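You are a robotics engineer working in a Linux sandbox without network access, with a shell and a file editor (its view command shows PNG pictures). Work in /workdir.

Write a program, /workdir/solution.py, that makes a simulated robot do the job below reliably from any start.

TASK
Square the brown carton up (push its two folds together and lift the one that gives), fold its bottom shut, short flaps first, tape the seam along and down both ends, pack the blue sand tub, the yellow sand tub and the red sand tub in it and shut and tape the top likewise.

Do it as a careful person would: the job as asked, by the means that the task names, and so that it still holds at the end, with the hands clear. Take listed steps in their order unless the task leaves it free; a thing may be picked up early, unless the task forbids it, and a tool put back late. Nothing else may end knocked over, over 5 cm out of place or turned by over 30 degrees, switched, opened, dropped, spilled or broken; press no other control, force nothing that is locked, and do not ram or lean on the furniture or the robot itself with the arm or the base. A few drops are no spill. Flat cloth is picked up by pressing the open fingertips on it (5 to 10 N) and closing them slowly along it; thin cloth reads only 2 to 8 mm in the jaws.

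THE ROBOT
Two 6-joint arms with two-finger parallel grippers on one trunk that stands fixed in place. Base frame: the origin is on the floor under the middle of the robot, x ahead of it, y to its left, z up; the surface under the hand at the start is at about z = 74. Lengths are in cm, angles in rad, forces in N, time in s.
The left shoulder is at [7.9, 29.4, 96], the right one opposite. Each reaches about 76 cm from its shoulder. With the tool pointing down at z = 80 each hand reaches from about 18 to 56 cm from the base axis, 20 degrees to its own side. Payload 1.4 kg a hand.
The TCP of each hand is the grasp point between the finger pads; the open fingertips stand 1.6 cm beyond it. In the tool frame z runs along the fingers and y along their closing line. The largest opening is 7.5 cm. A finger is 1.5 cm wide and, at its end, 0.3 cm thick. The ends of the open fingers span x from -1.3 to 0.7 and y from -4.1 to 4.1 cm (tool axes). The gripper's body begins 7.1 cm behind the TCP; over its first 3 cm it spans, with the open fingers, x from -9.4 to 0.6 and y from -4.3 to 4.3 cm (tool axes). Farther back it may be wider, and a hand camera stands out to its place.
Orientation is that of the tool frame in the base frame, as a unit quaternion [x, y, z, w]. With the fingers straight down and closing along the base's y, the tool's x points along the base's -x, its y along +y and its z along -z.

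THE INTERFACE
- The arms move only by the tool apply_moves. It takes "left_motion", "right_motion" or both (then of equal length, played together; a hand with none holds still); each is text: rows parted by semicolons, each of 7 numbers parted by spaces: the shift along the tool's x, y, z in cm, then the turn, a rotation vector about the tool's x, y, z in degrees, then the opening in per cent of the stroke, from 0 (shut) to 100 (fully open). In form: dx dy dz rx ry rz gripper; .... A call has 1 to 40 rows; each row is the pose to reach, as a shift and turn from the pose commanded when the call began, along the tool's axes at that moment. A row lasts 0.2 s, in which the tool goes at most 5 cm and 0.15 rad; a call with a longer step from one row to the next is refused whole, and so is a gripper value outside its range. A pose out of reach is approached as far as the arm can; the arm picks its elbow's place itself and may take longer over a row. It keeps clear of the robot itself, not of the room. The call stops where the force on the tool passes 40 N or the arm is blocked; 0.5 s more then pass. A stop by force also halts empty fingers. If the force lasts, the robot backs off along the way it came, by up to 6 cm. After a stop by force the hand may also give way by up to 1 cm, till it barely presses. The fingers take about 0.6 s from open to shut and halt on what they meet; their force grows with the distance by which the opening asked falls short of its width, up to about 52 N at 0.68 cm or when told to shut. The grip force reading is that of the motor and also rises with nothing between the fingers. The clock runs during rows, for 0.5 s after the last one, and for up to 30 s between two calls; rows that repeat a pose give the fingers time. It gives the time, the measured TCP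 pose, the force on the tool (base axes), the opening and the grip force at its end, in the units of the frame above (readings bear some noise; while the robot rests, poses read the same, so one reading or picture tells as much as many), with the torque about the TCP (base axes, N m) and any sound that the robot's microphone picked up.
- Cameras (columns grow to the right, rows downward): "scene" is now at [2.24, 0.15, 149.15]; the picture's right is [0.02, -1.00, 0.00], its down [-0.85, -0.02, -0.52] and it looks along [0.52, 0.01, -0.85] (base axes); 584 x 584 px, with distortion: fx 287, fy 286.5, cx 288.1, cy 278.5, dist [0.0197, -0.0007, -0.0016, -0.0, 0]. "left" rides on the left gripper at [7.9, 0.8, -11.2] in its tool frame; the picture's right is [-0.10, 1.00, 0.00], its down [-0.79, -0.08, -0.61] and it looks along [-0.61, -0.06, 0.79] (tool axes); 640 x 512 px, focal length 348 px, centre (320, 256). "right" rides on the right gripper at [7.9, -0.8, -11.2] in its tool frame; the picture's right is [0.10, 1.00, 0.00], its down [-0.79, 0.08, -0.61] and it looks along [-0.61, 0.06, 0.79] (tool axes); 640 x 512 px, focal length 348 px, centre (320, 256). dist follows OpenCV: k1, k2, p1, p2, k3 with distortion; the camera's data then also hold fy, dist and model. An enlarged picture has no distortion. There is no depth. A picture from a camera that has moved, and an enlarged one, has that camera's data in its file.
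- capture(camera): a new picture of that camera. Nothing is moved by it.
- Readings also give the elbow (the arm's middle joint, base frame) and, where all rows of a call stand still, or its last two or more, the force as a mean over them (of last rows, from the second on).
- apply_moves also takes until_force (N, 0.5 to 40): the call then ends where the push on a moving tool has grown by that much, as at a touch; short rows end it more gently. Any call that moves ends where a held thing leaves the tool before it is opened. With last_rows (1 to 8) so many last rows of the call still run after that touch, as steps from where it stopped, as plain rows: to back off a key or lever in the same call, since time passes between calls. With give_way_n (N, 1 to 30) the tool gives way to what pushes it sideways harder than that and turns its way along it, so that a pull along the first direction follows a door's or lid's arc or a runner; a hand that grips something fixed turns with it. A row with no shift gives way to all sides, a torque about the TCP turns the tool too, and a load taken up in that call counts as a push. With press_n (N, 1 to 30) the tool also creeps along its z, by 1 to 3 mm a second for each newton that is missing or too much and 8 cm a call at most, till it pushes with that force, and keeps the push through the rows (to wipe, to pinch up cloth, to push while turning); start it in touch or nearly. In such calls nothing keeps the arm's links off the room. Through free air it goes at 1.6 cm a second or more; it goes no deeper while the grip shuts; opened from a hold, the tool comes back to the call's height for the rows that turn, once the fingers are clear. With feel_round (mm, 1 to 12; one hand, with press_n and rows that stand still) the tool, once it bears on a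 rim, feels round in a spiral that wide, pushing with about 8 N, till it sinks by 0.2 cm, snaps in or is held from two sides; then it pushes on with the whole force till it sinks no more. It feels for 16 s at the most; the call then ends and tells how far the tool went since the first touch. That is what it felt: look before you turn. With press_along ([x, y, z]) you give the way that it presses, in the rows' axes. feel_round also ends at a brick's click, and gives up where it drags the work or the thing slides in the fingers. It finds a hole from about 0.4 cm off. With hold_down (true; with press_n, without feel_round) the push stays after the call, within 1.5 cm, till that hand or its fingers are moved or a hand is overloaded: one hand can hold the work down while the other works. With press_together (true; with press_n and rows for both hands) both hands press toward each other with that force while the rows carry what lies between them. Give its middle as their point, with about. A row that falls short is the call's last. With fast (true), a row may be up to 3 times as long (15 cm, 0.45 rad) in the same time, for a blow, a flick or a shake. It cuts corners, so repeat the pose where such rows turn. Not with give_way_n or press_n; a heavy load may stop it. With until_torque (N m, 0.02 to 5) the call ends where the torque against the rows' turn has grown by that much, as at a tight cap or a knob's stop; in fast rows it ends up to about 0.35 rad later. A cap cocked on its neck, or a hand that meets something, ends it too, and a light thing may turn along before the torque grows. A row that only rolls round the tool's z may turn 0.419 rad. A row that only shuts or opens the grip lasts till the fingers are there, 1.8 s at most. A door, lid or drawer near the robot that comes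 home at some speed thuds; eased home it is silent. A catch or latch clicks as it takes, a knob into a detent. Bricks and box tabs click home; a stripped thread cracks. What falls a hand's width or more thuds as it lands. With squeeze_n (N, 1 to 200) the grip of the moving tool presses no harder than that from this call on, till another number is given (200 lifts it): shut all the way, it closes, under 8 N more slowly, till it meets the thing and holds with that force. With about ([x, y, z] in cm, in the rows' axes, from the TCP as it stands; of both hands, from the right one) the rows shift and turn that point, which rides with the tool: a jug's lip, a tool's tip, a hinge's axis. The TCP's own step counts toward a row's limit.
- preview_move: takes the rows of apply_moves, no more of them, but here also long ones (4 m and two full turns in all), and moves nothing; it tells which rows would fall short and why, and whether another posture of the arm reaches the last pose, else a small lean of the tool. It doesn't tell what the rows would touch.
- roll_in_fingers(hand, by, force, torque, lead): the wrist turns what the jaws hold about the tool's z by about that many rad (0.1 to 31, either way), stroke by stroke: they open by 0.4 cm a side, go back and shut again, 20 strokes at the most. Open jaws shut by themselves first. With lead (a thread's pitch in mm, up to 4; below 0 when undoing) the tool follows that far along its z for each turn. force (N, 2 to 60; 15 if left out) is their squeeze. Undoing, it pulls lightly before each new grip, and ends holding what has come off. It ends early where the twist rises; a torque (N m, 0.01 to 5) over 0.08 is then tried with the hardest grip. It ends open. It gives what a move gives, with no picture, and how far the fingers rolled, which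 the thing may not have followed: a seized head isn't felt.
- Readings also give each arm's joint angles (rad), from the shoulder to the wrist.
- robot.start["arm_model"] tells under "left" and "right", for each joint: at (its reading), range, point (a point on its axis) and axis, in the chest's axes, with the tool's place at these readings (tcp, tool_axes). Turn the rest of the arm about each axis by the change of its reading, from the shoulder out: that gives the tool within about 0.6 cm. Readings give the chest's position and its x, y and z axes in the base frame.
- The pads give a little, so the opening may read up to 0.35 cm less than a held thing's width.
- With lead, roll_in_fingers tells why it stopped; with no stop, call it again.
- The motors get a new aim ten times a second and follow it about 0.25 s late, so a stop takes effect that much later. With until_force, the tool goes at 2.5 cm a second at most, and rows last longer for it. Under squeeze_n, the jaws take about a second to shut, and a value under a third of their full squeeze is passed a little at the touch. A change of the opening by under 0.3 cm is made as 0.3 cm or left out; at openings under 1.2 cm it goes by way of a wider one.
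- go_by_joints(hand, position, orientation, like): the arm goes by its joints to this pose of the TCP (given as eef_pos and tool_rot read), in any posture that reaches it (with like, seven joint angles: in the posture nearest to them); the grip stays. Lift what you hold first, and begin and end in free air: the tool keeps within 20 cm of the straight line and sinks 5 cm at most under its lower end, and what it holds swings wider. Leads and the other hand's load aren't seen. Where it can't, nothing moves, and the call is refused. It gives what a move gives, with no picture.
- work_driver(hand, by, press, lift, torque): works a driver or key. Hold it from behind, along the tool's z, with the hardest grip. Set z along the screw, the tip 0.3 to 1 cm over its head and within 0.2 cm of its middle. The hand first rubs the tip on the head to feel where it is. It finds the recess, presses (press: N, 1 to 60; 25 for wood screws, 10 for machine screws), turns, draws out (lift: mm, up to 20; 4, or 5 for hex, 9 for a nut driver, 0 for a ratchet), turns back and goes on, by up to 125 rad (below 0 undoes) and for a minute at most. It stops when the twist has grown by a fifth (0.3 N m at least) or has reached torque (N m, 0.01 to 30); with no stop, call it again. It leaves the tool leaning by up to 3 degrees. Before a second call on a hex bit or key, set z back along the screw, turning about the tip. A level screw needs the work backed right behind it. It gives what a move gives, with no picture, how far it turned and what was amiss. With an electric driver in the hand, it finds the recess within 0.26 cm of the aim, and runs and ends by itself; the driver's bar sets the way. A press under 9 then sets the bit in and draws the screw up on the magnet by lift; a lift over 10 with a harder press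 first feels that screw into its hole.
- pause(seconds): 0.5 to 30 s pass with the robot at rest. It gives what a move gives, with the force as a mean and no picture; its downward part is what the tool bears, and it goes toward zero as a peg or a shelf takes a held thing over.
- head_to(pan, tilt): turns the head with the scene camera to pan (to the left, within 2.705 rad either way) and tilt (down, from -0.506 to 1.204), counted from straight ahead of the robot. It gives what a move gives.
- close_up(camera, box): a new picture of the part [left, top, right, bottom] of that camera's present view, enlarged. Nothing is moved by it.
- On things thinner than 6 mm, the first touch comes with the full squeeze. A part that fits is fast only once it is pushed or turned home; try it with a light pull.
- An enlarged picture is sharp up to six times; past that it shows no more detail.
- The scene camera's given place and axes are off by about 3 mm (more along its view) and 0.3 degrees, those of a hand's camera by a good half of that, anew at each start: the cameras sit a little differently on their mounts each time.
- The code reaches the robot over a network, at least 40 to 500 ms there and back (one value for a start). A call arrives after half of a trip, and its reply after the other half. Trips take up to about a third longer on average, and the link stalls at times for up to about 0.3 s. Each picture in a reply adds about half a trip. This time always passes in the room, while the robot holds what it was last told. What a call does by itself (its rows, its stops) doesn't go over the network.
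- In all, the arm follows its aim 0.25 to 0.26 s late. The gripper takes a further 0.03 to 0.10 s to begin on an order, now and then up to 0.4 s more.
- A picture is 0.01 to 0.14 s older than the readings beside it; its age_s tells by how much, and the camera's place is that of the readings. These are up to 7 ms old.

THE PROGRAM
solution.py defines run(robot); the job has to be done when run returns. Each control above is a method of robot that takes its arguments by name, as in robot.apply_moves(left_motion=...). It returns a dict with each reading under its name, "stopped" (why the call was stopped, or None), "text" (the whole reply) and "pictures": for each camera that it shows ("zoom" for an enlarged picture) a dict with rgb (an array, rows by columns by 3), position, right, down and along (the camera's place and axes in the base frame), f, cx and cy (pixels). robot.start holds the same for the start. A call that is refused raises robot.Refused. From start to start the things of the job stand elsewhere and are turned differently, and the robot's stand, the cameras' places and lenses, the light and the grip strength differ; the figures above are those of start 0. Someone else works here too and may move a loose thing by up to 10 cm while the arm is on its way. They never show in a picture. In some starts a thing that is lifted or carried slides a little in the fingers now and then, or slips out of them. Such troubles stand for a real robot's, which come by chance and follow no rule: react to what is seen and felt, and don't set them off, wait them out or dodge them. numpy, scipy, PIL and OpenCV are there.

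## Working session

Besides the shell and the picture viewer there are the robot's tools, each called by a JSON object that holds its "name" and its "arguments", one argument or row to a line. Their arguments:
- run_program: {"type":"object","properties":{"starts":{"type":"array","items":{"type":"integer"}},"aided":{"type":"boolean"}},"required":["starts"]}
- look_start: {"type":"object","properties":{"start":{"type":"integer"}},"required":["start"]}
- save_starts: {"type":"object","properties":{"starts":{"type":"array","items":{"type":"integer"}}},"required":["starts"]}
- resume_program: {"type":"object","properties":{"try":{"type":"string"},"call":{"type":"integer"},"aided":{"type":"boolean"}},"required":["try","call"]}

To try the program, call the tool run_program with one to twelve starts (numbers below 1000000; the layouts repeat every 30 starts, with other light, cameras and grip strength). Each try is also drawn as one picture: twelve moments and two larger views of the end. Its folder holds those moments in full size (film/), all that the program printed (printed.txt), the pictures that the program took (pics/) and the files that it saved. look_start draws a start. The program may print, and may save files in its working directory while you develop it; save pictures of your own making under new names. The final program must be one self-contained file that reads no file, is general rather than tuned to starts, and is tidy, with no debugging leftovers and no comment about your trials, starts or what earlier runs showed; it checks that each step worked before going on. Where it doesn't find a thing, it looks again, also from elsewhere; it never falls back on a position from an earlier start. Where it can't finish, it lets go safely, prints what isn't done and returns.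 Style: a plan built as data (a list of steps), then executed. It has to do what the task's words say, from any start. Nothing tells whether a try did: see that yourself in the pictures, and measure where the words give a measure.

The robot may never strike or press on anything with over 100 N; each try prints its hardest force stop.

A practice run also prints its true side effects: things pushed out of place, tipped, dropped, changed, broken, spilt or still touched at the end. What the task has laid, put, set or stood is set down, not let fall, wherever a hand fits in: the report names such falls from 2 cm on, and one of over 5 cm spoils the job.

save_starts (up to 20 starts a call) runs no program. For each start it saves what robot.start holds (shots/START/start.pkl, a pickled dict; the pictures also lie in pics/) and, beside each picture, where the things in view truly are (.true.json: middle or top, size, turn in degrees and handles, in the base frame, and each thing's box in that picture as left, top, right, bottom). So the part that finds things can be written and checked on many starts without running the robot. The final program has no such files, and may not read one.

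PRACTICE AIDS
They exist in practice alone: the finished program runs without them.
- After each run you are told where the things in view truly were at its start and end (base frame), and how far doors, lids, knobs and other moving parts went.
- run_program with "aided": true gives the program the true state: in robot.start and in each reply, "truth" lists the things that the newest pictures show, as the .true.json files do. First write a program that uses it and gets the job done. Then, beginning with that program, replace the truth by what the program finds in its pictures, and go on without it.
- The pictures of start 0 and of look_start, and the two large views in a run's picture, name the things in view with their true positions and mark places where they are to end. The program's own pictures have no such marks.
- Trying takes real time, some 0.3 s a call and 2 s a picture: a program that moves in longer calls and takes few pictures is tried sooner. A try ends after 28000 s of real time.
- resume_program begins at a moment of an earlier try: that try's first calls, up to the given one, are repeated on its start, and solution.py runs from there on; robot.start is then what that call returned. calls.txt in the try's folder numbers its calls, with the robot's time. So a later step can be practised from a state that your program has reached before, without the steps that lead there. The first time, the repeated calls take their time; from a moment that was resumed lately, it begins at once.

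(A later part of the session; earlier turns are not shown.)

```bash
cd /workdir && cat src/a_base.py
```

```text
"""Erect a flat carton, tape its bottom, pack three sand tubs, and tape its top.

Lengths are in cm, forces in N, and angles in degrees except for joint angles.
"""
import math
from collections import namedtuple

import cv2
import numpy as np
from scipy import ndimage
from scipy.optimize import least_squares
from scipy.spatial.transform import Rotation

X, Y, Z = np.eye(3)
HANDS = ('left', 'right')
TABLE = 74.0
STROKE = 7.5


class Trouble(Exception):
    """A step could not be done, or did not have its effect."""


# ---------------------------------------------------------------- geometry

def vec(*values):
    return np.array(values, float)


def norm(v):
    return float(np.linalg.norm(v))


def unit(v):
    return np.asarray(v, float) / norm(v)


def cos(deg):
    return math.cos(math.radians(deg))


def sin(deg):
    return math.sin(math.radians(deg))


def toward(deg):
    return vec(cos(deg), sin(deg), 0)


def heading(v):
    return math.degrees(math.atan2(v[1], v[0]))


def wrap(deg, period=360):
    return (deg + period / 2) % period - period / 2


def level(p, z):
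    return vec(p[0], p[1], z)


def turn(axis, deg):
    return Rotation.from_rotvec(unit(axis) * math.radians(deg)).as_matrix()


def rotvec(R):
    return Rotation.from_matrix(R).as_rotvec()


def blend(R0, R1, t):
    return R0 @ Rotation.from_rotvec(t * rotvec(R0.T @ R1)).as_matrix()


def frame(z, y):
    """Tool axes with the fingers along z, closing as nearly as can be along y."""
    z = unit(z)
    y = unit(y - z * np.dot(y, z))
    return np.column_stack([np.cross(y, z), y, z])


def lean(azimuth, tilt=0.0, roll=0.0):
    """Tool axes with the fingers tilted from straight down toward an azimuth."""
    return turn(Z, azimuth) @ turn(Y, -tilt) @ np.diag([-1.0, 1.0, -1.0]) @ turn(Z, roll)


class Block(namedtuple('Block', 'centre yaw half')):
    """An upright box that the arms keep clear of when they travel."""

    def gap(self, balls):
        d = np.abs((balls[:, :3] - self.centre) @ turn(Z, self.yaw)) - self.half
        return np.linalg.norm(np.maximum(d, 0), axis=1) + np.minimum(d.max(1), 0) - balls[:, 3]


def ball_gap(a, b):
    return (np.linalg.norm(a[:, None, :3] - b[None, :, :3], axis=2) - a[:, None, 3] - b[None, :, 3]).min()


# ---------------------------------------------------------------- arms

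TCP = vec(0, 0, 0)
TIP = vec(-0.3, 0, 1.6)
WRIST = vec(-4.4, 0, -16.6)
JOINT_STIFFNESS = vec(80, 80, 80, 10, 10, 10)
FINGER_BALLS = np.array([[-0.3, 0, 0.5, 1.1], [-1.2, 0, -2, 1.6], [-2.8, 0, -5, 2.4]])
HAND_BALLS = np.array([[x, y, -8.8, 2.6] for x in (-7.2, -4.4, -1.6) for y in (-2.6, 2.6)]
                      + [[-4.4, 0, -12.5, 3.4], [*WRIST, 3.6], [2, 0, -12.5, 1.2], [5, 0, -12.5, 1.2], [8.2, 0, -12, 1.9]])

Way = namedtuple('Way', 'p R grip force', defaults=(None, None, None, None))
Way.__doc__ = 'Where the working point goes, the tool axes, the opening (%) and the push; None keeps what it was.'
NO_PUSH = vec(0, 0, 0)


class Arm:
    """One arm: its kinematics, the error of its readings, and what it has been told."""

    def __init__(self, name, model, chest):
        self.name = name
        self.used = [i for i, axis in enumerate(model['axis']) if norm(axis) > 0.5]
        self.q0 = np.array(model['at'])[self.used]
        self.low, self.high = np.array(model['range'])[self.used].T
        self.points = np.array(model['point'])[self.used] + chest
        self.axes = np.array([unit(model['axis'][i]) for i in self.used])
        self.skews = [np.cross(np.eye(3), axis) for axis in self.axes]
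        self.p0 = np.array(model['tcp']) + chest
        self.R0 = Rotation.from_matrix(np.array(model['tool_axes']).T).as_matrix()
        self.dq, self.dp = np.zeros(6), np.zeros(3)
        self.point = TIP
        self.weight, self.weight_at, self.held = 0.0, TCP, np.zeros((0, 4))
        self.q = self.width = self.command = self.aim = self.grip = None
        self.force = NO_PUSH

    def chain(self, q):
        """The tool's pose, and each joint's point and axis, as the robot reckons them."""
        R, shift, points, axes = np.eye(3), np.zeros(3), [], []
        for K, axis, p, d in zip(self.skews, self.axes, self.points, q - self.q0):
            points.append(R @ p + shift)
            axes.append(R @ axis)
            step = np.eye(3) + math.sin(d) * K + (1 - math.cos(d)) * K @ K
            shift = shift + R @ (p - step @ p)
            R = R @ step
        return R @ self.p0 + shift, R @ self.R0, np.array(points), np.array(axes)

    def fk(self, q):
        p, R = self.chain(q + self.dq)[:2]
        return p + self.dp, R

    def ik(self, p, R, q, true=True):
        """Joint angles for a TCP pose, and their margin to the limits (below 0: out of reach)."""
        dq, dp = (self.dq, self.dp) if true else (0, 0)
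        for _ in range(40):
            p1, R1, points, axes = self.chain(q + dq)
            error = np.r_[(p - dp - p1) / 20, rotvec(R @ R1.T)]
            if np.abs(error).max() < 1e-4:
                break
            J = np.vstack([np.cross(axes, p1 - points).T / 20, axes.T])
            step = np.linalg.solve(J.T @ J + 1e-4 * np.eye(6), J.T @ error)
            q = np.clip(q + step * min(1, 0.4 / np.abs(step).max()), self.low, self.high)
        miss = np.abs(error).max()
        return q, (min((q - self.low).min(), (self.high - q).min()) if miss < 3e-3 else -miss)

    def solve(self, p, R):
        wrist = p + R @ WRIST - self.points[0]
        swing = self.axes[0][2] * math.atan2(wrist[1], wrist[0])
        seeds = [self.q] + [vec(swing, *rest, 1.57, roll) for roll in (0, -1.5, 1.5)
                            for rest in ((0.5, 1.6, 0.5), (0.3, 2.2, -0.8))]
        for seed in seeds:
            q, margin = self.ik(p, R, seed)
            if margin > 0:
                break
        return q, margin

    def sag(self, q, force):
        """How far the soft joints yield while the tool carries its load and pushes with this force."""
        p, R, points, axes = self.chain(q + self.dq)
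        torque = np.cross(p + R @ self.point - points, -force) + np.cross(p + R @ self.weight_at - points, -self.weight * Z)
        return (torque * axes).sum(1) / 100 / JOINT_STIFFNESS

    def balls(self, q, grip=None):
        """Spheres (x, y, z, radius) that cover the arm and what it holds."""
        p, R, points, axes = self.chain(q + self.dq)
        spread = vec(0, (self.grip if grip is None else grip) / 200 * STROKE, 0, 0)
        tool = np.vstack([FINGER_BALLS + spread, FINGER_BALLS - spread, HAND_BALLS, self.held])
        wrist, along = p + R @ WRIST, unit(points[3] - points[2])
        across = np.cross(axes[2], along)
        knee = points[2] + 6 * along + 5.5 * across * np.sign(across[2])
        parts = [np.c_[p + tool[:, :3] @ R.T, tool[:, 3]],
                 [[*(wrist + 6.3 * unit(points[4] - wrist)), 3.7], [*points[2], 6], [*(wrist + points[3]) / 2, 3.8]],
                 np.c_[np.linspace(knee, points[3], 7), np.full(7, 3.9)],
                 np.c_[np.linspace(points[1], points[2], 7), np.full(7, 3.9)]]
        return np.vstack(parts) + np.r_[self.dp, 0]

    def at(self):
        """Where the working point is."""
        p, R = self.fk(self.q)
        return p + R @ self.point

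    def goal(self):
        """Where the working point has been sent."""
        return self.aim[0] + self.aim[1] @ self.point


# ---------------------------------------------------------------- pictures

class View:
    """A picture with its camera."""

    def __init__(self, picture):
        self.rgb = np.asarray(picture['rgb'])
        self.p = np.array(picture['position'], float)
        self.R = np.array([picture['right'], picture['down'], picture['along']], float)
        self.K = np.array([[picture['f'], 0, picture['cx']], [0, picture.get('fy', picture['f']), picture['cy']], [0, 0, 1]], float)
        self.dist = np.array(picture.get('dist', np.zeros(5)), float)

    def pixel(self, points):
        c = (np.asarray(points, float) - self.p) @ self.R.T
        depth = np.maximum(c[..., 2], 0.5)
        x, y = c[..., 0] / depth, c[..., 1] / depth
        if self.dist.any():
            k1, k2, p1, p2, k3 = self.dist
            r2 = x * x + y * y
            gain = 1 + r2 * (k1 + r2 * (k2 + r2 * k3))
            x, y = x * gain + 2 * p1 * x * y + p2 * (r2 + 2 * x * x), y * gain + p1 * (r2 + 2 * y * y) + 2 * p2 * x * y
        return np.stack([self.K[0, 0] * x + self.K[0, 2], self.K[1, 1] * y + self.K[1, 2]], -1)

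    def ray(self, pixels):
        pixels = np.asarray(pixels, float)
        flat = cv2.undistortPoints(pixels.reshape(-1, 1, 2), self.K, self.dist).reshape(-1, 2)
        return (np.c_[flat, np.ones(len(flat))] @ self.R).reshape(pixels.shape[:-1] + (3,))

    def on_level(self, pixels, z):
        d = self.ray(pixels)
        return self.p + d * ((z - self.p[2]) / d[..., 2])[..., None]

    def scale(self, point):
        """Pixels per cm at a point."""
        return self.K[0, 0] / np.maximum((np.asarray(point) - self.p) @ self.R[2], 1)


# ---------------------------------------------------------------- the robot

class Rig:
    """Moves the arms in true coordinates, with pushes, and takes pictures."""

    def __init__(self, robot):
        self.robot = robot
        start = robot.start
        start = dev_start(start)  #DEV
        chest = np.array(start['chest position'], float)
        self.arms = {hand: Arm(hand, start['arm_model'][hand], chest) for hand in HANDS}
        self.left, self.right = self.arms.values()
        self.blocks = {}
        self.scene = None
        self.sounds = ''
        self.read(start)
        for arm in self.arms.values():
            arm.grip = min(100.0, arm.width / STROKE * 100)
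            self.settle(arm)

    def read(self, reply):
        dev_read(self, reply)  #DEV
        self.sounds += ''.join(line for line in reply.get('text', '').split('\n') if line.startswith('heard:'))
        for hand, arm in self.arms.items():
            if hand + '_eef_pos' in reply:
                pose = np.array(reply[hand + '_eef_pos'], float), Rotation.from_quat(reply[hand + '_tool_rot']).as_matrix()
                arm.q = arm.ik(*pose, np.array(reply[hand + '_joint angles'])[arm.used], true=False)[0]
                arm.width = reply[hand + '_width']
        return reply

    def heard(self):
        sounds, self.sounds = self.sounds, ''
        return sounds

    @staticmethod
    def settle(arm):
        """After a stop the arm is commanded to where it stands."""
        arm.command = arm.chain(arm.q)[:2]
        arm.force = NO_PUSH
        arm.aim = arm.fk(arm.q + arm.sag(arm.q, NO_PUSH))

    def move(self, left=None, right=None, step=3.0, swing=0.11, hold=0):
        """Take one or both hands through waypoints, by so many cm and rad a row at most."""
        ways = {self.arms[hand]: [w] if isinstance(w, Way) else w for hand, w in zip(HANDS, (left, right)) if w is not None}
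        last = {arm: Way(arm.goal(), arm.aim[1], arm.grip, arm.force) for arm in ways}
        rows = {arm: [] for arm in ways}
        for k in range(max(map(len, ways.values()))):
            ahead = {arm: Way(*(old if new is None else new for old, new in zip(last[arm], w[min(k, len(w) - 1)])))
                     for arm, w in ways.items()}
            count = max(self.row_count(arm, last[arm], ahead[arm], step, swing) for arm in ways)
            for arm in ways:
                a, b = last[arm], ahead[arm]
                rows[arm] += [Way(a.p + (b.p - a.p) * t, blend(a.R, b.R, t), b.grip, a.force + (b.force - a.force) * t)
                              for t in np.arange(1, count + 1) / count]
            last = ahead
        self.play({arm: self.commands(arm, r + r[-1:] * hold) for arm, r in rows.items()})

    @staticmethod
    def row_count(arm, a, b, step, swing):
        push = norm(b.force - a.force)
        shift = max(norm(b.p - a.p) / step, norm(b.p - a.p - (b.R - a.R) @ arm.point) / 3.5)
        return max(1, math.ceil(max(shift + push / 2, norm(rotvec(a.R.T @ b.R)) / swing + push / 4) - 1e-6))

    @staticmethod
    def commands(arm, rows):
        """Each row with the pose that has to be commanded for it."""
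        q, out = arm.q, []
        for row in rows:
            q, margin = arm.ik(row.p - row.R @ arm.point, row.R, q)
            if margin < -0.02:
                log('UNREACHABLE', arm.name, np.round(row.p, 1), np.round(q, 2), round(margin, 3))  #DEV
                raise Trouble('the %s hand cannot reach its place' % arm.name)
            dev_row(arm, q, margin)  #DEV
            out.append((row, arm.chain(np.clip(q - arm.sag(q, row.force), arm.low + 0.01, arm.high - 0.01))[:2]))
        return out

    def play(self, plans):
        for first in range(0, len(next(iter(plans.values()))), 40):
            part = {arm: plan[first:first + 40] for arm, plan in plans.items()}
            motion = {}
            for arm, plan in part.items():
                p0, R0 = arm.command
                motion[arm.name + '_motion'] = ';'.join(
                    ' '.join('%.3f' % v for v in (*(R0.T @ (p - p0)), *np.degrees(rotvec(R0.T @ R)), row.grip))
                    for row, (p, R) in plan)
            try:
                reply = self.read(self.robot.apply_moves(**motion))
            except self.robot.Refused as refusal:
                raise Trouble('a move was refused: %s' % refusal) from None
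            for arm, plan in part.items():
                row, arm.command = plan[-1]
                arm.aim, arm.grip, arm.force = (row.p - row.R @ arm.point, row.R), row.grip, row.force
            dev_moved(self, part, reply)  #DEV
            if reply['stopped'] or 'out of reach' in reply['text']:
                for arm in part:
                    self.settle(arm)
                raise Trouble('a move was stopped: %s' % (reply['stopped'] or 'out of reach'))

    def clearance(self, arm, q, other, grip=None):
        balls = arm.balls(q, grip)
        return min([ball_gap(balls, other) - 1] + [block.gap(balls).min() for block in self.blocks.values()])

    def route(self, arm, end, grip):
        """Joint waypoints from where the arm is to the end, clear of the blocks and of the other arm."""
        start = arm.ik(*arm.aim, arm.q)[0]
        other = next(a.balls(a.q) for a in self.arms.values() if a is not arm)
        ends = [(arm.fk(q)[0], self.clearance(arm, q, other, grip)) for q in (start, end)]

        def steps(corners):
            return [q for a, b in zip(corners, corners[1:])
                    for q in np.linspace(a, b, 2 + int(np.abs((b - a) * (3, 3, 2.5, 1.5, 1.2, 1)).max() / 0.16))[1:]]

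        def is_clear(q):
            p = arm.fk(q)[0]
            need = min([3.5] + [gap - 0.4 + 0.3 * max(0, norm(p - at) - 2) for at, gap in ends])
            return self.clearance(arm, q, other, grip) > need

        chance = np.random.default_rng(0)
        options = [[start, end]]
        for spread in (0.15, 0.3, 0.5, 0.8):
            for _ in range(150):
                bend = chance.normal(0, spread, 6) * (0.5, 1, 1, 1, 0.5, 0.2) + chance.normal(0, spread / 4, (2, 6))
                via = start + np.outer((chance.uniform(0, 0.4), chance.uniform(0.6, 1)), end - start) + bend
                options.append([start, *np.clip(via, arm.low + 0.1, arm.high - 0.1), end])
        for corners in sorted(options, key=lambda c: np.linalg.norm(np.diff(c, axis=0), axis=1).sum()):
            path = steps(corners)
            if all(is_clear(q) for q in path[2::5]) and all(is_clear(q) for q in path):
                return path
        log('NO WAY', np.round(start, 2), np.round(end, 2), [(f1(p), round(g, 1)) for p, g in ends], [round(self.clearance(arm, q, other, grip), 1) for q in steps(options[0])])  #DEV
        raise Trouble('there is no free way for the %s hand' % arm.name)

    def travel(self, arm, way):
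        """Take one hand through free air to a waypoint."""
        end, margin = arm.solve(way.p - way.R @ arm.point, way.R)
        if margin < -0.02:
            log('UNREACHABLE travel', arm.name, np.round(way.p, 1), np.round(end, 2), round(margin, 3))  #DEV
            raise Trouble('the %s hand cannot reach its place' % arm.name)
        grip = arm.grip if way.grip is None else way.grip
        poses = [arm.fk(q) for q in self.route(arm, end, grip)]
        self.move(**{arm.name: [Way(p + R @ arm.point, R, grip, NO_PUSH) for p, R in poses]}, step=4.2, swing=0.135)

    def wait(self, seconds):
        self.read(self.robot.pause(seconds=seconds))

    def look(self, camera='scene'):
        view = View(self.read(self.robot.capture(camera=camera))['pictures'][camera])
        if camera == 'scene':
            self.scene = view
        return view

    def face(self, pan, tilt):
        self.read(self.robot.head_to(pan=pan, tilt=tilt))
        return self.look()

    def zoom(self, point, radius):
        """An enlarged picture of the scene within so many cm of a point."""
        height, width = self.scene.rgb.shape[:2]
        half = min(radius * self.scene.scale(point), min(height, width) / 2 - 1)
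        u, v = np.clip(self.scene.pixel(point), half, (width - half, height - half))
        reply = self.robot.close_up(camera='scene', box=[int(u - half), int(v - half), int(u + half), int(v + half)])
        return View(self.read(reply)['pictures']['zoom'])
```

```bash
cd /workdir && cat src/b_things.py src/d_carton.py
```

```text
# ---------------------------------------------------------------- the things

HALF_LENGTH, HALF_WIDTH, HALF_HEIGHT, FLAP, BOARD = 11.0, 7.5, 5.05, 7.5, 0.35
END, SIDE = HALF_LENGTH + BOARD, HALF_WIDTH + BOARD


class Box(namedtuple('Box', 'centre yaw')):
    """The squared carton. s runs along its seam to the left, n across it away from the robot."""

    @property
    def s(self):
        return toward(self.yaw)

    @property
    def n(self):
        return toward(self.yaw - 90)

    @property
    def rim(self):
        return self.centre + HALF_HEIGHT * Z

    def block(self, above, near=SIDE, far=SIDE):
        """The room that it takes, with flaps that stand so high above its rim."""
        top = self.rim[2] + above
        return Block(level(self.centre + (far - near) / 2 * self.n, (top + TABLE) / 2), self.yaw,
                     vec(END, (near + far) / 2, (top - TABLE) / 2))


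Gun = namedtuple('Gun', 'hub yaw')
Gun.__doc__ = "The tape gun lying on its side: the middle of its roll, and the heading from its handle to its head."

# Places on the gun, from the middle of its roll: toward its head, to its left, and up.
HANDLE = vec(-10.5, -1.8, -0.3)
ROLLER = vec(10.4, -6.1, 0)
GUN_MIDDLE = vec(-1, -1, 0)
GUN_WEIGHT = 4.5
GUN_HEIGHT = TABLE + 2.9
ROLLER_RADIUS = 1.2
GUN_BALLS = np.array([[3.9 * cos(a), 3.9 * sin(a), z, 1.8] for a in range(0, 360, 36) for z in (-1.4, 1.4)] + [[0, 0, 0, 3.4]]
                     + [[f, -1.8, 0, 1.9] for f in (-8, -11, -14, -17.5)] + [[*ROLLER, 2.7], [6.5, -4, 0, 2.8]])


def gun_block(gun):
    return Block(level(gun.hub + turn(Z, gun.yaw) @ vec(-3.8, -0.95, 0), GUN_HEIGHT), gun.yaw, vec(15.4, 6.4, 2.9))


# ---------------------------------------------------------------- handling the carton

PARKING = dict(left=Way(vec(22, 42, 97), lean(35, 20)), right=Way(vec(20, -50, 97), lean(-45, 10)))


def park(job, *hands):
    """Take the hands out of the scene camera's view of the work."""
    for hand in hands or HANDS:
        arm = job.rig.arms[hand]
        arm.point = TIP
        if norm(arm.goal() - PARKING[hand].p) > 1:
            job.rig.travel(arm, PARKING[hand])


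def square(job):
    """Hold the flat carton down, push its right fold toward the left one and lift it.

    The creases spring back, so the walls are taken well past upright.
    """
    rig = job.rig
    flat = see_flat(job)
    O, s, n = flat.centre, flat.s, flat.n
    rig.blocks['carton'] = Block(O - 7.5 * s, flat.yaw, vec(18.5, 12.6, 1.3))
    R_left = turn(s, -38) @ lean(flat.yaw - 180, 25)
    R_right = turn(n, 40) @ turn(s, -27) @ lean(flat.yaw - 90)
    rig.left.point, rig.right.point = vec(0.7, 0, 1.6), vec(0, -3.75, 1.6)
    pin, fold = O - 1.5 * s - 14.5 * n, O - 27.2 * s - 1.5 * n
    rig.travel(rig.left, Way(pin + 6 * Z, R_left, 0))
    rig.travel(rig.right, Way(fold + 6 * Z, R_right, 100))
    rig.move(left=Way(pin - 0.5 * Z), right=Way(fold - 0.3 * Z), step=1.5)
    pin = level(pin, rig.left.at()[2])
    rig.move(left=Way(pin + 0.7 * Z), step=1.5)
    pin = pin + 2.6 * n
    rig.move(left=[Way(pin - 1.4 * n + 0.3 * Z), Way(pin + 0.25 * Z), Way(pin + 0.7 * n - 0.9 * Z)], step=0.5)
    pin = rig.left.at()
    rig.move(left=Way(pin, force=n - 10 * Z))
    rig.move(right=Way(fold + 1.7 * s + 0.3 * Z, force=4 * s), step=0.7)
    angles()  #DEV
    if (rig.right.at() - rig.right.goal()) @ s > 1.2:
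        raise Trouble('the flat carton slid from under the left finger')
    hinge = O - HALF_LENGTH * s + 0.5 * Z - 1.5 * n
    rig.right.point = vec(0, -3.75, 1.2)

    def arc(angle, radius, push):
        out = sin(angle) * Z - cos(angle) * s
        R = R_right @ turn(Y, 15 * np.clip((angle - 70) / 50, 0, 1))
        return Way(hinge + radius * out, R, force=-push * out * max(0, 1 - angle / 90))

    rig.move(right=[arc(a, 14.5, 4) for a in range(5, 91, 5)] + [arc(a, 13.5, 4) for a in range(95, 138, 6)], step=1.5)
    angles()  #DEV
    rig.wait(6)
    rig.move(right=[arc(a, 13.5, 0) for a in range(130, 65, -10)])
    rig.move(left=[Way(force=NO_PUSH), Way(pin - 5 * n + 6 * Z)], right=Way(rig.right.goal() + 4 * Z - 4 * s))
    rig.blocks['carton'] = Block(O, flat.yaw, vec(12.5, 12.6, 15.8))
    park(job)


def stand(job, foot):
    """Pinch the upper flap of the lying carton and tumble it onto its far end, which juts out by foot."""
    rig, arm = job.rig, job.rig.right
    box = see_box(job)
    rig.blocks['carton'] = Block(level(box.centre, TABLE), box.yaw, vec(12, 12.6, 15.8))
    hinge = box.centre - HALF_HEIGHT * box.n + (HALF_WIDTH + BOARD / 2) * Z
    arm.point = TCP

    def pinch(hinge, tilt, yaw, grip=None):
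        R = lean(yaw - 90, tilt, 90)
        return Way(hinge - 5.5 * R[:, 2] - 5 * toward(yaw), R, grip)

    take = pinch(hinge, 60, box.yaw)
    before = hinge - 6 * box.n - 5 * box.s + Z
    rig.travel(arm, Way(before - 3.5 * box.n + 3 * Z, take.R, 100))
    rig.move(right=[Way(before), take], step=2)
    rig.move(right=Way(grip=0), hold=1)
    pivot = job.bench - SIDE * X

    def tumbled(angle):
        return pivot + turn(Y, angle) @ vec(-2 * HALF_HEIGHT - foot, 0, HALF_WIDTH + SIDE + BOARD / 2)

    rig.move(right=[pinch(hinge + 6 * Z, 60, box.yaw), pinch(tumbled(55) + 3 * Z - 2 * X, 20, 90)], step=2)
    rig.move(right=[pinch(tumbled(a) - 0.3 * Z - 2 * X, tilt, 90) for a, tilt in ((55, 20), (65, 20), (75, 20), (83, 22), (90, 25))]
             + [pinch(tumbled(90), 25, 90)], step=1.5)
    rig.move(right=Way(grip=60), hold=1)
    rig.move(right=Way(arm.goal() - 6 * arm.aim[1][:, 2]))
    rig.blocks['carton'] = Box(job.bench + (HALF_HEIGHT + foot) * Z, 90).block(FLAP)
    park(job, 'right')


def on_flap(box, inward, angle, radius, off):
    """A point on the flap that folds toward inward: so far from its crease, and so far off its outer face."""
    long = abs(inward @ box.n) > 0.5
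    crease = box.rim - (HALF_WIDTH + BOARD / 2) * inward if long else box.rim - BOARD * Z - (HALF_LENGTH + BOARD / 2) * inward
    return crease + radius * (sin(angle) * inward + cos(angle) * Z) + off * (sin(angle) * Z - cos(angle) * inward)


def folding_push(inward, angle, radius, stiffness, lag=0):
    """The push that a crease of this stiffness (N m / rad) takes; it yields from about 52 degrees on."""
    size = stiffness * math.radians(np.clip(angle, 0, 52)) / radius * 100
    return size * (cos(angle - lag) * inward - sin(angle - lag) * Z)


def spread(job):
    """Bend both long flaps outward, so that the short ones can pass between them."""
    rig = job.rig
    box = see_box(job)
    rig.blocks['carton'] = box.block(FLAP)
    s, n = box.s, box.n
    rig.left.point, rig.right.point = TCP, TIP
    R_right = lean(box.yaw - 35, 38)

    def pinch(angle, radius=6.0, grip=0):
        return Way(on_flap(box, n, angle, radius, 0) + 6.5 * s, turn(s, angle) @ lean(box.yaw - 180, 55), grip)

    def tip(angle, radius=6.0):
        return Way(on_flap(box, -n, angle, radius, -0.6) + 4.5 * s, R_right, 0)

    rig.travel(rig.left, pinch(-10, 12, 50))
    rig.move(left=[pinch(0, 9, 50), pinch(0, 6, 50), pinch(0)], hold=1, step=2)
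    rig.travel(rig.right, tip(20, 11))
    rig.move(right=tip(22, 6.5), step=2.5)
    sweep = range(10, -36, -5)
    rig.move(left=[pinch(min(0, a)) for a in sweep], right=[tip(a) for a in sweep], step=1, hold=6)
    rig.move(left=[pinch(-20), pinch(-8), pinch(-8)], right=[tip(-20), tip(20), tip(20, 10.5)], step=2)
    rig.move(left=[pinch(-8, 6, 50), pinch(-8, 6, 50), pinch(-10, 11, 50)], step=2)
    rig.blocks['carton'] = box.block(FLAP, SIDE + 1.5, SIDE + 1.5)
    park(job)


def fold_short_flaps(job):
    """Push both short flaps in at once, well past shut, so that they stay down."""
    rig = job.rig
    box = see_box(job)
    rig.blocks['carton'] = box.block(FLAP, SIDE + 1.5, SIDE + 1.5)
    inward = dict(left=-box.s, right=box.s)
    first = dict(left=lean(box.yaw - 155, 42), right=lean(box.yaw - 35, 40))
    last = dict(left=lean(box.yaw - 135, 40), right=lean(box.yaw - 45, 28))

    def tips(*poses):
        return {hand: [Way(on_flap(box, inward[hand], angle, radius, 0.8), blend(first[hand], last[hand], np.clip((angle - 50) / 60, 0, 1)),
                           0, folding_push(inward[hand], angle, radius, stiffness)) for angle, radius, stiffness in poses]
                for hand in HANDS}

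    for hand, (way,) in tips((-15, 11, 0)).items():
        rig.arms[hand].point = TIP
        rig.travel(rig.arms[hand], way)
    rig.move(**tips((-20, 6.6, 0)))
    rig.move(**tips(*[(a, 6.2, 0.4) for a in (*range(0, 131, 10), 138)]), step=1)
    angles()  #DEV
    rig.wait(8)
    rig.move(**tips((110, 6.2, 0.2), (85, 6.2, 0), (30, 7, 0), (10, 10, 0)))
    park(job)


def fold_long_flaps(job):
    """Push both long flaps in at once and keep them shut till their creases have set."""
    rig = job.rig
    box = see_box(job)
    rig.blocks['carton'] = box.block(FLAP, SIDE + 1.5, SIDE + 1.5)
    inward = dict(left=box.n, right=-box.n)
    R = dict(left=lean(box.yaw - 140, 56, -55), right=lean(box.yaw - 37, 56, 55))

    def tip(hand, angle, radius=6.2, stiffness=0.66):
        return Way(on_flap(box, inward[hand], angle, radius, 0.7) + 5 * box.s, R[hand], 0,
                   folding_push(inward[hand], angle, radius, stiffness, 15))

    outside = dict(left=-35, right=-24)
    for hand in HANDS:
        rig.arms[hand].point = TIP
        rig.travel(rig.arms[hand], tip(hand, outside[hand] + 6, 11.5))
    rig.move(**{hand: tip(hand, outside[hand], 6.5) for hand in HANDS})
    rig.move(**{hand: [tip(hand, a) for a in (*range(-10, 91, 10), 95)] for hand in HANDS}, step=1)
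    angles()  #DEV
    for _ in range(3):
        rig.wait(30)
    rig.move(**{hand: [tip(hand, 70, 6.2, 0.3), tip(hand, 45, 6.2, 0), tip(hand, 20, 7.5, 0), tip(hand, 10, 11, 0)] for hand in HANDS})
    rig.blocks['carton'] = box.block(5.5)
    park(job)


HOLD_OFFSET = 4.2


def carry(job, route, grip, squeeze=6.0):
    """Squeeze the carton's end walls between the hands and take it along a route.

    The route lists the middle between the hands, the yaw, and the pitch of the right hand about the seam.
    Shut fingers are a pivot; open ones twist the carton along.
    """
    rig = job.rig
    rig.left.point, rig.right.point = TIP, vec(0.7, 0, 1.6)

    def hands(middle, yaw, pitch, gap=0.0, push=0.0, back=0.0):
        s = toward(yaw)
        R_left = lean(yaw - 170, 45, -90)
        R_right = turn(s, -pitch) @ frame(sin(9) * s - cos(9) * Z, toward(yaw - 90))
        return (Way(middle + (END + 0.35 + gap) * s - back * R_left[:, 2], R_left, 0, -push * s),
                Way(middle - (END + gap) * s - back * R_right[:, 2], R_right, grip, push * s))

    def go(*poses, **pace):
        rig.move(*map(list, zip(*poses)), **pace)

    def away(middle, yaw, pitch):
        return hands(middle, yaw, np.clip(pitch, 15, 45), 2.5, 0, 7)

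    for arm, way in zip(rig.arms.values(), away(*route[0])):
        rig.travel(arm, way)
    go(hands(*route[0], 2.2), hands(*route[0]), hands(*route[0], 0, squeeze), step=1.5, hold=2)
    carton_fit(); rig.zoom(route[0][0], 22)  #DEV
    for a, b in zip(route, route[1:]):
        count = max(1, int(max(abs(b[1] - a[1]), abs(b[2] - a[2])) / 8))
        go(*[hands(*(x + (y - x) * k / count for x, y in zip(a, b)), 0, squeeze) for k in range(1, count + 1)], step=1.5, swing=0.08)
        carton_fit()  #DEV
    rig.zoom(route[-1][0], 22)  #DEV
    go(hands(*route[-1]), hands(*route[-1], 2.2), away(*route[-1]), step=2)


TAPING_YAW = 131


def turn_for_taping(job):
    """Turn the carton so that the arms work on opposite sides of its seam."""
    box = see_box(job)
    job.rig.blocks['carton'] = box.block(5.5)
    goal = Box(level(job.taping, box.centre[2]), TAPING_YAW)
    start, end = (b.centre - HOLD_OFFSET * b.n + Z for b in (box, goal))
    carry(job, [(start, box.yaw, 35), (start + 0.7 * Z, box.yaw, 35), (end + 0.7 * Z, goal.yaw, 55), (end, goal.yaw, 55)], grip=0)
    job.rig.blocks['carton'] = goal.block(5.5)
    park(job)


def lay_down(job):
    """Tip the taped carton over onto a long wall, with its open top toward the robot.

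    It is held beside the slippery tape and off its middle, so that its own weight helps it round.
    """
    box = see_box(job)
    job.rig.blocks['carton'] = box.block(0.5)
    goal = vec(max(51, job.bench[0] + 1), job.bench[1], TABLE + SIDE)
    start, end = box.centre - HOLD_OFFSET * box.n - Z, goal + HOLD_OFFSET * Z - X
    high = level(end - 4 * X, 93)
    carry(job, [(start, box.yaw, 62), (start + 4 * Z, box.yaw - 10, 55), (high, 90, 25), (high - Z - X, 90, 5),
                (end - 6 * X + 4 * Z, 90, -5), (end - 3 * X + 2.4 * Z, 90, -5), (end, 90, -2)], grip=50)
    job.rig.blocks['carton'] = Block(level(goal, TABLE), 90, vec(12, 12.6, 15.8))
    park(job)
```

```bash
cd /workdir && cat src/e_tape.py src/t_truth.py src/z_dev.py src/dev.py
```

```text
# ---------------------------------------------------------------- the tape gun

def handle_grasp(tilt, reverse):
    """Tool axes in the gun's own axes. Only the reversed grasp can bring the roller to both ends of the carton."""
    return frame(vec(sin(tilt), 0, -cos(tilt)), -Y if reverse else Y)


CARRYING, TAPING = handle_grasp(25, False), handle_grasp(15, True)


def at_handle(gun, grasp, above=0.0, back=0.0, grip=None):
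    R = turn(Z, gun.yaw) @ grasp
    return Way(gun.hub + turn(Z, gun.yaw) @ HANDLE + above * Z - back * R[:, 2], R, grip)


def take_gun(job, grasp):
    rig, arm = job.rig, job.rig.right
    gun = see_gun(job)
    rig.blocks['gun'] = gun_block(gun)
    arm.point = TCP
    rig.travel(arm, at_handle(gun, grasp, 0, 7, 70))
    rig.move(right=at_handle(gun, grasp), step=2)
    rig.move(right=Way(grip=0), hold=2)
    del rig.blocks['gun']
    arm.weight, arm.weight_at = GUN_WEIGHT, (GUN_MIDDLE - HANDLE) @ grasp
    arm.held = np.c_[(GUN_BALLS[:, :3] - HANDLE) @ grasp, GUN_BALLS[:, 3]]
    rig.move(right=at_handle(gun, grasp, 4), step=1)


def lay_gun(job, gun, grasp):
    rig, arm = job.rig, job.rig.right
    arm.point = TCP
    rig.travel(arm, at_handle(gun, grasp, 4))
    rig.move(right=at_handle(gun, grasp, 0.3), step=1)
    arm.weight, arm.held = 0.0, arm.held[:0]
    rig.move(right=at_handle(gun, grasp), step=1)
    rig.move(right=Way(grip=70), hold=2)
    rig.move(right=at_handle(gun, grasp, 0, 7))
    job.gun = gun
    rig.blocks['gun'] = gun_block(gun)


def ready_gun(job):
    """Turn the gun on the table, so that it can be taken the other way round."""
    take_gun(job, CARRYING)
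    lay_gun(job, job.gun_rest, CARRYING)
    park(job, 'right')


def return_gun(job):
    take_gun(job, CARRYING)
    lay_gun(job, job.gun_home, CARRYING)
    park(job, 'right')


def pick_up_gun(job):
    job.box = see_box(job)
    job.rig.blocks['carton'] = job.box.block(5.5)
    take_gun(job, TAPING)


def put_down_gun(job):
    lay_gun(job, job.gun_rest, TAPING)
    park(job)


# ---------------------------------------------------------------- taping

TAIL = 6.5
FAR_TILT = -55
WALL_PUSH, TOP_PUSH = 3.8, 6.0


class Seam:
    """Places for the roller: so far along the seam from its right end, and so high over the shut flaps."""

    def __init__(self, job):
        self.rig, self.arm = job.rig, job.rig.right
        self.s, self.n = job.box.s, job.box.n
        self.corner = job.box.rim + BOARD * Z - END * self.s
        self.arm.point = (ROLLER - HANDLE) @ TAPING

    def way(self, along, up, tilt=0, ahead=0.0, down=0.0):
        head, left = sin(tilt) * self.s - cos(tilt) * Z, -sin(tilt) * Z - cos(tilt) * self.s
        R = np.column_stack([head, left, np.cross(head, left)]) @ TAPING
        return Way(self.corner + along * self.s + up * Z, R, 0, ahead * self.s - down * Z)

    def roller(self):
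        offset = self.arm.at() - self.corner
        return offset @ self.s, offset[2]

    def go(self, *places, step=1.5):
        DEV['quiet'] = 1  #DEV
        self.rig.move(right=[self.way(*place) for place in places], step=step)
        DEV['quiet'] = 0; log('t%.0f' % DEV['time'], f1(places[-1]), '-> s %.2f z %.2f n %.2f' % (*self.roller(), (self.arm.at() - self.corner) @ self.n), self.rig.sounds[-30:].replace('heard: ', ''))  #DEV
        return self.roller()


def hold_flaps(job):
    """Press both long flaps shut with the left hand's two fingertips."""
    rig, box = job.rig, job.box
    spot = box.rim + 4.5 * box.s
    rig.left.point = TIP
    rig.travel(rig.left, Way(spot + 9 * Z, lean(box.yaw - 180, 47), 75))
    rig.move(left=[Way(spot + 4.3 * Z), Way(spot + 2.5 * Z, None, 55, -6 * Z), Way(spot + 0.6 * Z, None, 40, -13 * Z)], step=1)
    angles()  #DEV
    job.box = see_box(job)
    rig.blocks['carton'] = job.box.block(0.5)


def start_strip(job):
    """Stick the tape to the right end wall, and roll it up over the edge and onto the flaps."""
    seam = Seam(job)
    job.rig.travel(seam.arm, seam.way(-5, -TAIL + 1))
    job.rig.zoom(seam.corner, 20); gun_truth(job, seam)  #DEV
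    wall = seam.go((-3, -TAIL), (-ROLLER_RADIUS - 0.6, -TAIL, 0, 2.5))[0]
    wall = seam.go((wall, -TAIL, 0, WALL_PUSH))[0]
    along, up = seam.go((wall, -2, 0, WALL_PUSH), step=1)
    for height in np.arange(-1.5, 3, 0.4):
        along, up = seam.go((wall, height, 0, WALL_PUSH))
        if along > wall + 0.8:
            break
    along, up = seam.go((max(along, wall + 2), height + 0.8, 0, 0, TOP_PUSH))
    seam.go((wall + 8.5, up, 0, 0.5, TOP_PUSH), step=1)
    job.wall = wall
    job.rig.zoom(job.box.rim, 20); angles()  #DEV


def anchor(job):
    """Move the left hand out of the gun's way, and hold the carton down by its far side."""
    rig, box = job.rig, job.box
    arm = rig.left
    rig.move(left=[Way(force=NO_PUSH), Way(arm.goal() + 3 * Z + 2 * box.s, None, 0)])
    spot = box.rim + 6.5 * box.s + 6.2 * box.n
    rig.travel(arm, Way(spot + 3.5 * Z, lean(box.yaw - 221, 68, -35), 0))
    rig.move(left=Way(spot), step=1.5)
    rig.move(left=Way(arm.at(), force=-12 * Z))
    angles()  #DEV


def end_strip(job):
    """Roll the tape on over the left edge and down the left end wall, and tear it off."""
    seam = Seam(job)
    begin, up = seam.roller()
    edge = job.wall + ROLLER_RADIUS + 2 * END
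    for t in (1 / 3, 2 / 3, 1):
        up = seam.go((begin + t * (edge - 3 - begin), up, t * FAR_TILT, 0.3, TOP_PUSH), step=1)[1]
    top = up
    job.rig.zoom(job.box.rim, 20); angles(); gun_truth(job, seam); mark(job, 'anchor_edge')  #DEV
    for ahead in np.arange(edge - 2.5, edge + 4, 0.5):
        along, up = seam.go((ahead, top, FAR_TILT, 0, 4.5))
        if up < top - 0.8:
            break
    wall = seam.go((along, min(up, top - 2), FAR_TILT, -2.5, 0))[0]
    wall = seam.go((wall, min(up, top - 2), FAR_TILT, -WALL_PUSH, 0))[0]
    low = top - ROLLER_RADIUS - TAIL
    seam.go((wall, low, FAR_TILT, -WALL_PUSH), step=1)
    job.rig.zoom(job.box.rim, 20); angles(); gun_truth(job, seam)  #DEV
    job.rig.heard()
    for tilt in (-46, -41, -38, -35):
        seam.go((wall, low, tilt, -WALL_PUSH))
        if 'snap' in job.rig.heard():
            break
    seam.go((wall, low, FAR_TILT), (wall + 3, low + 1, FAR_TILT), (wall + 3, top + 2, FAR_TILT))
    job.rig.move(left=[Way(force=NO_PUSH), Way(job.rig.left.goal() + 2 * Z), Way(job.rig.left.goal() + 3 * Z + 3 * seam.n)])
    park(job, 'left')


def carton_parts(x, now):
    R = Rotation.from_rotvec(x[3:6]).as_matrix(); u, w, m = R[:, 0], R[:, 1], R[:, 2]
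    d, e = cos(x[6]) * u + sin(x[6]) * m, -sin(x[6]) * u + cos(x[6]) * m
    out = {}
    for name, c, inward, h, ax in (('front', -7.5 * d, m, 5.05, u), ('back', 7.5 * d, -m, 5.05, u), ('left', -11 * u, -e, 4.7, d), ('right', 11 * u, e, 4.7, d)):
        c = x[:3] + c - 0.175 * inward
        out['brown carton' + ('' if name == 'front' else ' %s wall' % name)] = (c, None if name == 'front' else w)
        for end, k in (('top', 1), ('bottom', -1)):
            n = 'brown carton %s %s flap' % (name, end); f = now.get(n, 0)
            out[n] = (c + k * (h + 3.75 * cos(f)) * w + 3.75 * sin(f) * inward, ax)
    return out


def carton_truth(job):
    for k in [k for k in TRUTH if 'carton' in k]: del TRUTH[k]
    job.rig.look()
    view = job.rig.zoom(job.rig.blocks['carton'].centre if 'carton' in job.rig.blocks else vec(50, -22, 74), 24)
    x, now = carton_fit()
    angles()
    pickle.dump((view.__dict__, x, now, {h: a.balls(a.q) for h, a in job.rig.arms.items()}), open('box_%04d.pkl' % DEV['time'], 'wb'))
    R = Rotation.from_rotvec(x[3:6]).as_matrix()
    return x[:3], heading(R[:, 0] * np.sign(R[1, 0])), x[6]


def carton_fit():
    if DEV.get('dry'): return
    T = {k: t for k, t in TRUTH.items() if 'carton' in k and 'centre' in t}
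    now = {k: t['now'] for k, t in T.items() if 'now' in t}
    def res(x):
        P = carton_parts(x, now); r = [0.003 * (x[6] - 90)]
        for k, t in T.items():
            r += list(P[k][0] - t['centre'])
            if 'axis' in t: r += list(10 * np.cross(P[k][1], t['axis']))
            if k.endswith('wall'): r.append(0.3 * (x[6] - (180 - t['now'] if 'back' in k else t['now'])))
        return r
    c0 = np.mean([t['centre'] for t in T.values()], 0)
    fit = min((least_squares(res, np.r_[c0, rotvec(turn(Z, yaw) @ turn(X, p)), 60]) for p in (0, -90, 180, 90) for yaw in (-90,)), key=lambda f: f.cost)
    x = fit.x; R = Rotation.from_rotvec(x[3:6]).as_matrix()
    s = R[:, 0] * np.sign(R[1, 0])
    log('   CARTON', f1(x[:3]), 'yaw %.0f roll %.0f' % (heading(s), math.degrees(math.asin(s[2]))), 'pitch %.0f' % math.degrees(math.atan2(R[:, 1] @ toward(heading(s) - 90), R[2, 1])), 'a %.0f' % x[6], 'cost %.2f' % fit.cost, len(T))
    return x, now


def see_flat(job):
    C, yaw, a = carton_truth(job)
    return Box(level(C + 7.5 * toward(yaw), TABLE), yaw)


def see_box(job):
    C, yaw, a = carton_truth(job)
    return Box(C, yaw)


def see_gun(job):
    job.rig.look()
    t = TRUTH['red tape gun']
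    return Gun(vec(*t['centre']) + turn(Z, t['yaw']) @ vec(3.8, 0.95, 0), t['yaw'])


def see_tub(job, colour):
    job.rig.look()
    return vec(*TRUTH[colour + ' sand tub']['centre'])


def see_room(job):
    job.rig.look()
    t = [t for n, t in TRUTH.items() if 'shirt' in n][0]
    return round((t['centre'][0] - 17) / 5) * 5.0, Block(level(TRUTH['order tray']['centre'], TABLE), TRUTH['order tray']['yaw'], vec(9.5, 9.5, 4.6))


def free_spot(job, x, y, yaw, length, width):
    """The place nearest to (x, y), to the right of the tray, where an outline of these half sizes is clear of it."""
    corners = [(a, b, 0) for a in np.linspace(-length, length, 13) for b in np.linspace(-width, width, 13)] @ turn(Z, yaw).T
    while job.rig.blocks['tray'].gap(np.c_[corners + (x, y, TABLE), np.zeros(len(corners))]).min() < 1.2:
        y -= 0.25
    return vec(x, y, TABLE)


def survey(job):
    rig = job.rig
    for h, a in rig.arms.items():
        a.dq, a.dp = np.radians(CAL28[h][:6]), vec(*CAL28[h][6:9])
        rig.settle(a)
    job.edge, rig.blocks['tray'] = see_room(job)
    rig.blocks['table'] = Block(vec(job.edge + 50, 0, TABLE - 10), 0, vec(50, 120, 10))
    rig.blocks['back'] = Block(vec(job.edge + 58, 0, TABLE), 0, vec(20, 120, 60))
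    park(job)
    rig.face(-0.35, 0.95)
    job.gun_home = job.gun = see_gun(job)
    rig.blocks['gun'] = gun_block(job.gun)
    spots(job)


def spots(job):
    home = job.gun_home.hub
    y = max(-20.5, home[1] + 27.5)
    job.flat = Box(free_spot(job, max(52, job.edge + 16), max(-19, home[1] + 35), 90, 11.4, 12.6), 90)
    job.bench = free_spot(job, max(46, job.edge + 10), y, 90, END, SIDE + 1.5)
    job.taping = free_spot(job, max(48, job.edge + 11), y, TAPING_YAW, END, SIDE)
    job.gun_rest = Gun(vec(max(53, job.edge + 14), job.taping[1] - 24, GUN_HEIGHT), 52)
    log('SPOTS', f1(job.flat.centre), f1(job.bench), f1(job.taping))


def gun_truth(job, seam):
    t = TRUTH.get('red tape gun')
    if t and not DEV.get('dry'):
        p, R = seam.arm.fk(seam.arm.q)
        c = p + R @ ((vec(-3.8, -0.95, 0) - HANDLE) @ TAPING)
        e = vec(*t['centre']) - c
        log('   GUN true-model s %.1f n %.1f z %.1f' % (e @ seam.s, e @ seam.n, e[2]), t.get('yaw'), t.get('tilt'))


class Job:
    def __init__(self, robot):
        self.rig = Rig(robot)


def run(robot):
    job = Job(robot)
    at = resume(job)
    names = [n for n, f in STEPS]
    try:
        for n, f in STEPS[names.index(at) + 1 if at in names else 0:]:
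            log('==', n)
            f(job)
            mark(job, n)
            if n == STOP: break
    except Trouble as e:
        log('TROUBLE', e, [(f.name, f.lineno) for f in traceback.extract_tb(e.__traceback__)][1:])
        if DEV.get('dry'): raise
    try:
        job.rig.look(); angles(); job.rig.zoom(job.bench + 8 * Z, 24)
    except Exception as e:
        log(repr(e))


# ---------------------------------------------------------------- DEV
import pickle, os, sys, traceback
LOG = open('log.txt', 'a', buffering=1) if __name__ != 'lib' else sys.stdout
TRUTH = {}
DEV = dict(quiet=0, time=0, margin=9)
CAL28 = dict(left=[0.2,0.1,-0.2,6.8,-0.5,0.6,2.3,0,-0.6], right=[0.5,-0.3,1.3,1.6,1.3,-3,1,-0.1,0.3])


def log(*a):
    print(*a, file=LOG)


def dev_start(start):
    if 'arm_model' not in start:
        start = dict(start, arm_model=ARM0)
        start.setdefault('chest position', [0, 0, 96])
    return start


def dev_read(rig, r):
    DEV['time'] = r.get('time', DEV['time']); DEV['rig'] = rig
    for x in r.get('truth') or []:
        TRUTH[x['name']] = x


def dev_row(arm, q, margin):
    if margin < DEV['margin']:
        DEV['margin'] = margin; DEV['margin_q'] = (arm.name[0], np.round(q, 2).tolist(), f1(arm.fk(q)[0]))


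def f1(v):
    return '(' + ' '.join('%.1f' % x for x in v) + ')'


def dev_moved(rig, part, r):
    extra = [l for l in r['text'].split('\n') if l and not l.startswith(('time', 'left_', 'right_', 'chest', 'head', 'left joints', 'right joints', 'truth'))]
    if not DEV['quiet'] or r['stopped'] or any(not e.startswith('heard') for e in extra):
        log('t%.0f' % r['time'], *['%s %s e%s%s w%.1f' % (a.name[0], f1(a.goal()), f1(a.at() - a.goal()), ' F' + f1(a.force) + 'lag' + f1(a.command[0] - a.chain(a.q)[0]) if a.force.any() else '', a.width) for a in part], r['stopped'] or '', *extra)


def angles():
    ab = lambda n: ''.join(w[0].upper() if w == 'back' else w[0] for w in n.split()[2:])
    c = TRUTH.get('brown carton', {})
    log('   ANG', ' '.join('%s=%.0f' % (ab(n), t['now']) for n, t in sorted(TRUTH.items()) if 'now' in t), c.get('centre'), c.get('yaw'), c.get('tilt'))


def mark(job, name):
    rig = job.rig
    log('MARK', name, DEV['time'])
    st = dict(job={k: v for k, v in job.__dict__.items() if k != 'rig'}, blocks=rig.blocks, truth=TRUTH,
              arms={h: {k: getattr(a, k) for k in 'dq dp point weight weight_at held command aim grip force q'.split()} for h, a in rig.arms.items()})
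    def plain(x):
        if isinstance(x, dict): return {k: plain(v) for k, v in x.items()}
        if isinstance(x, View): return None
        if isinstance(x, tuple) and hasattr(x, '_fields'): return ('NT', type(x).__name__, [plain(v) for v in x])
        if isinstance(x, list): return [plain(v) for v in x]
        return x
    with open('state_%s.pkl' % name, 'wb') as f:
        pickle.dump((DEV['time'], pickle.dumps(plain(st))), f)


def resume(job):
    if 'RESUME' not in globals():
        return None
    def rich(x):
        if isinstance(x, dict): return {k: rich(v) for k, v in x.items()}
        if isinstance(x, tuple) and len(x) == 3 and isinstance(x[0], str) and x[0] == 'NT': return globals()[x[1]](*[rich(v) for v in x[2]])
        if isinstance(x, list): return [rich(v) for v in x]
        return x
    st = rich(pickle.loads(RESUME))
    job.__dict__.update(st['job']); job.rig.blocks = st['blocks']
    for h, d in st['arms'].items():
        job.rig.arms[h].__dict__.update(d)
    if len(job.rig.right.held) > 5: job.rig.right.held = np.c_[(GUN_BALLS[:, :3] - HANDLE) @ TAPING, GUN_BALLS[:, 3]]
    job.rig.look()
    return RESUME_AT


ARM0 = {'left': {'at': [0.32498, 0.30177, 0.0, 1.58598, 1.25926, 1.56957, 0.32655], 'range': [[-2.58309, 3.01942], [-1.53589, 2.05949], [0.0, 0.0], [0.03491, 3.05433], [-1.53589, 1.53589], [0.03491, 3.10669], [-2.05949, 2.05949]], 'point': [[6.0, 30.0, -4.09], [7.89, 29.36, 0.0], [7.89, 29.36, 0.0], [15.33, 26.85, 25.21], [39.16, 18.82, 23.27], [42.87, 17.58, 15.85], [39.11, 18.84, 12.34]], 'axis': [[0.0, 0.0, -1.0], [0.3194, 0.9476, 0.0], [0.0, 0.0, 0.0], [0.3194, 0.9476, 0.0], [0.3194, 0.9476, 0.0], [0.9476, -0.3193, -0.0055], [0.0055, -0.0006, 1.0]], 'slides': [False, False, False, False, False, False, False], 'tcp': [34.63, 18.84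, -0.74], 'tool_axes': [[-1.0, -0.0014, 0.0055], [-0.0014, 1.0, 0.0006], [-0.0055, 0.0006, -1.0]]}, 'right': {'at': [0.59376, 0.36722, 0.0, 1.49767, 1.27531, 1.56678, 0.59446], 'range': [[-2.58309, 3.01942], [-1.53589, 2.05949], [0.0, 0.0], [0.03491, 3.05433], [-1.53589, 1.53589], [0.03491, 3.10669], [-2.05949, 2.05949]], 'point': [[6.0, -30.0, -4.09], [7.66, -28.88, 0.0], [7.66, -28.88, 0.0], [15.51, -23.58, 24.64], [36.39, -9.48, 23.28], [39.67, -7.27, 15.89], [36.39, -9.47, 12.35]], 'axis': [[0.0, 0.0, 1.0], [-0.5595, 0.8288, 0.0], [0.0, 0.0, 0.0], [-0.5595, 0.8288, 0.0], [-0.5595, 0.8288, 0.0], [-0.8288, -0.5595, -0.0015], [-0.001, 0.0042, -1.0]], 'slides': [False, False, False, False, False, False, False], 'tcp': [31.98, -9.41, -0.74], 'tool_axes': [[-1.0, 0.0007, 0.001], [0.0007, 1.0, 0.0042], [-0.001, 0.0042, -1.0]]}}
```

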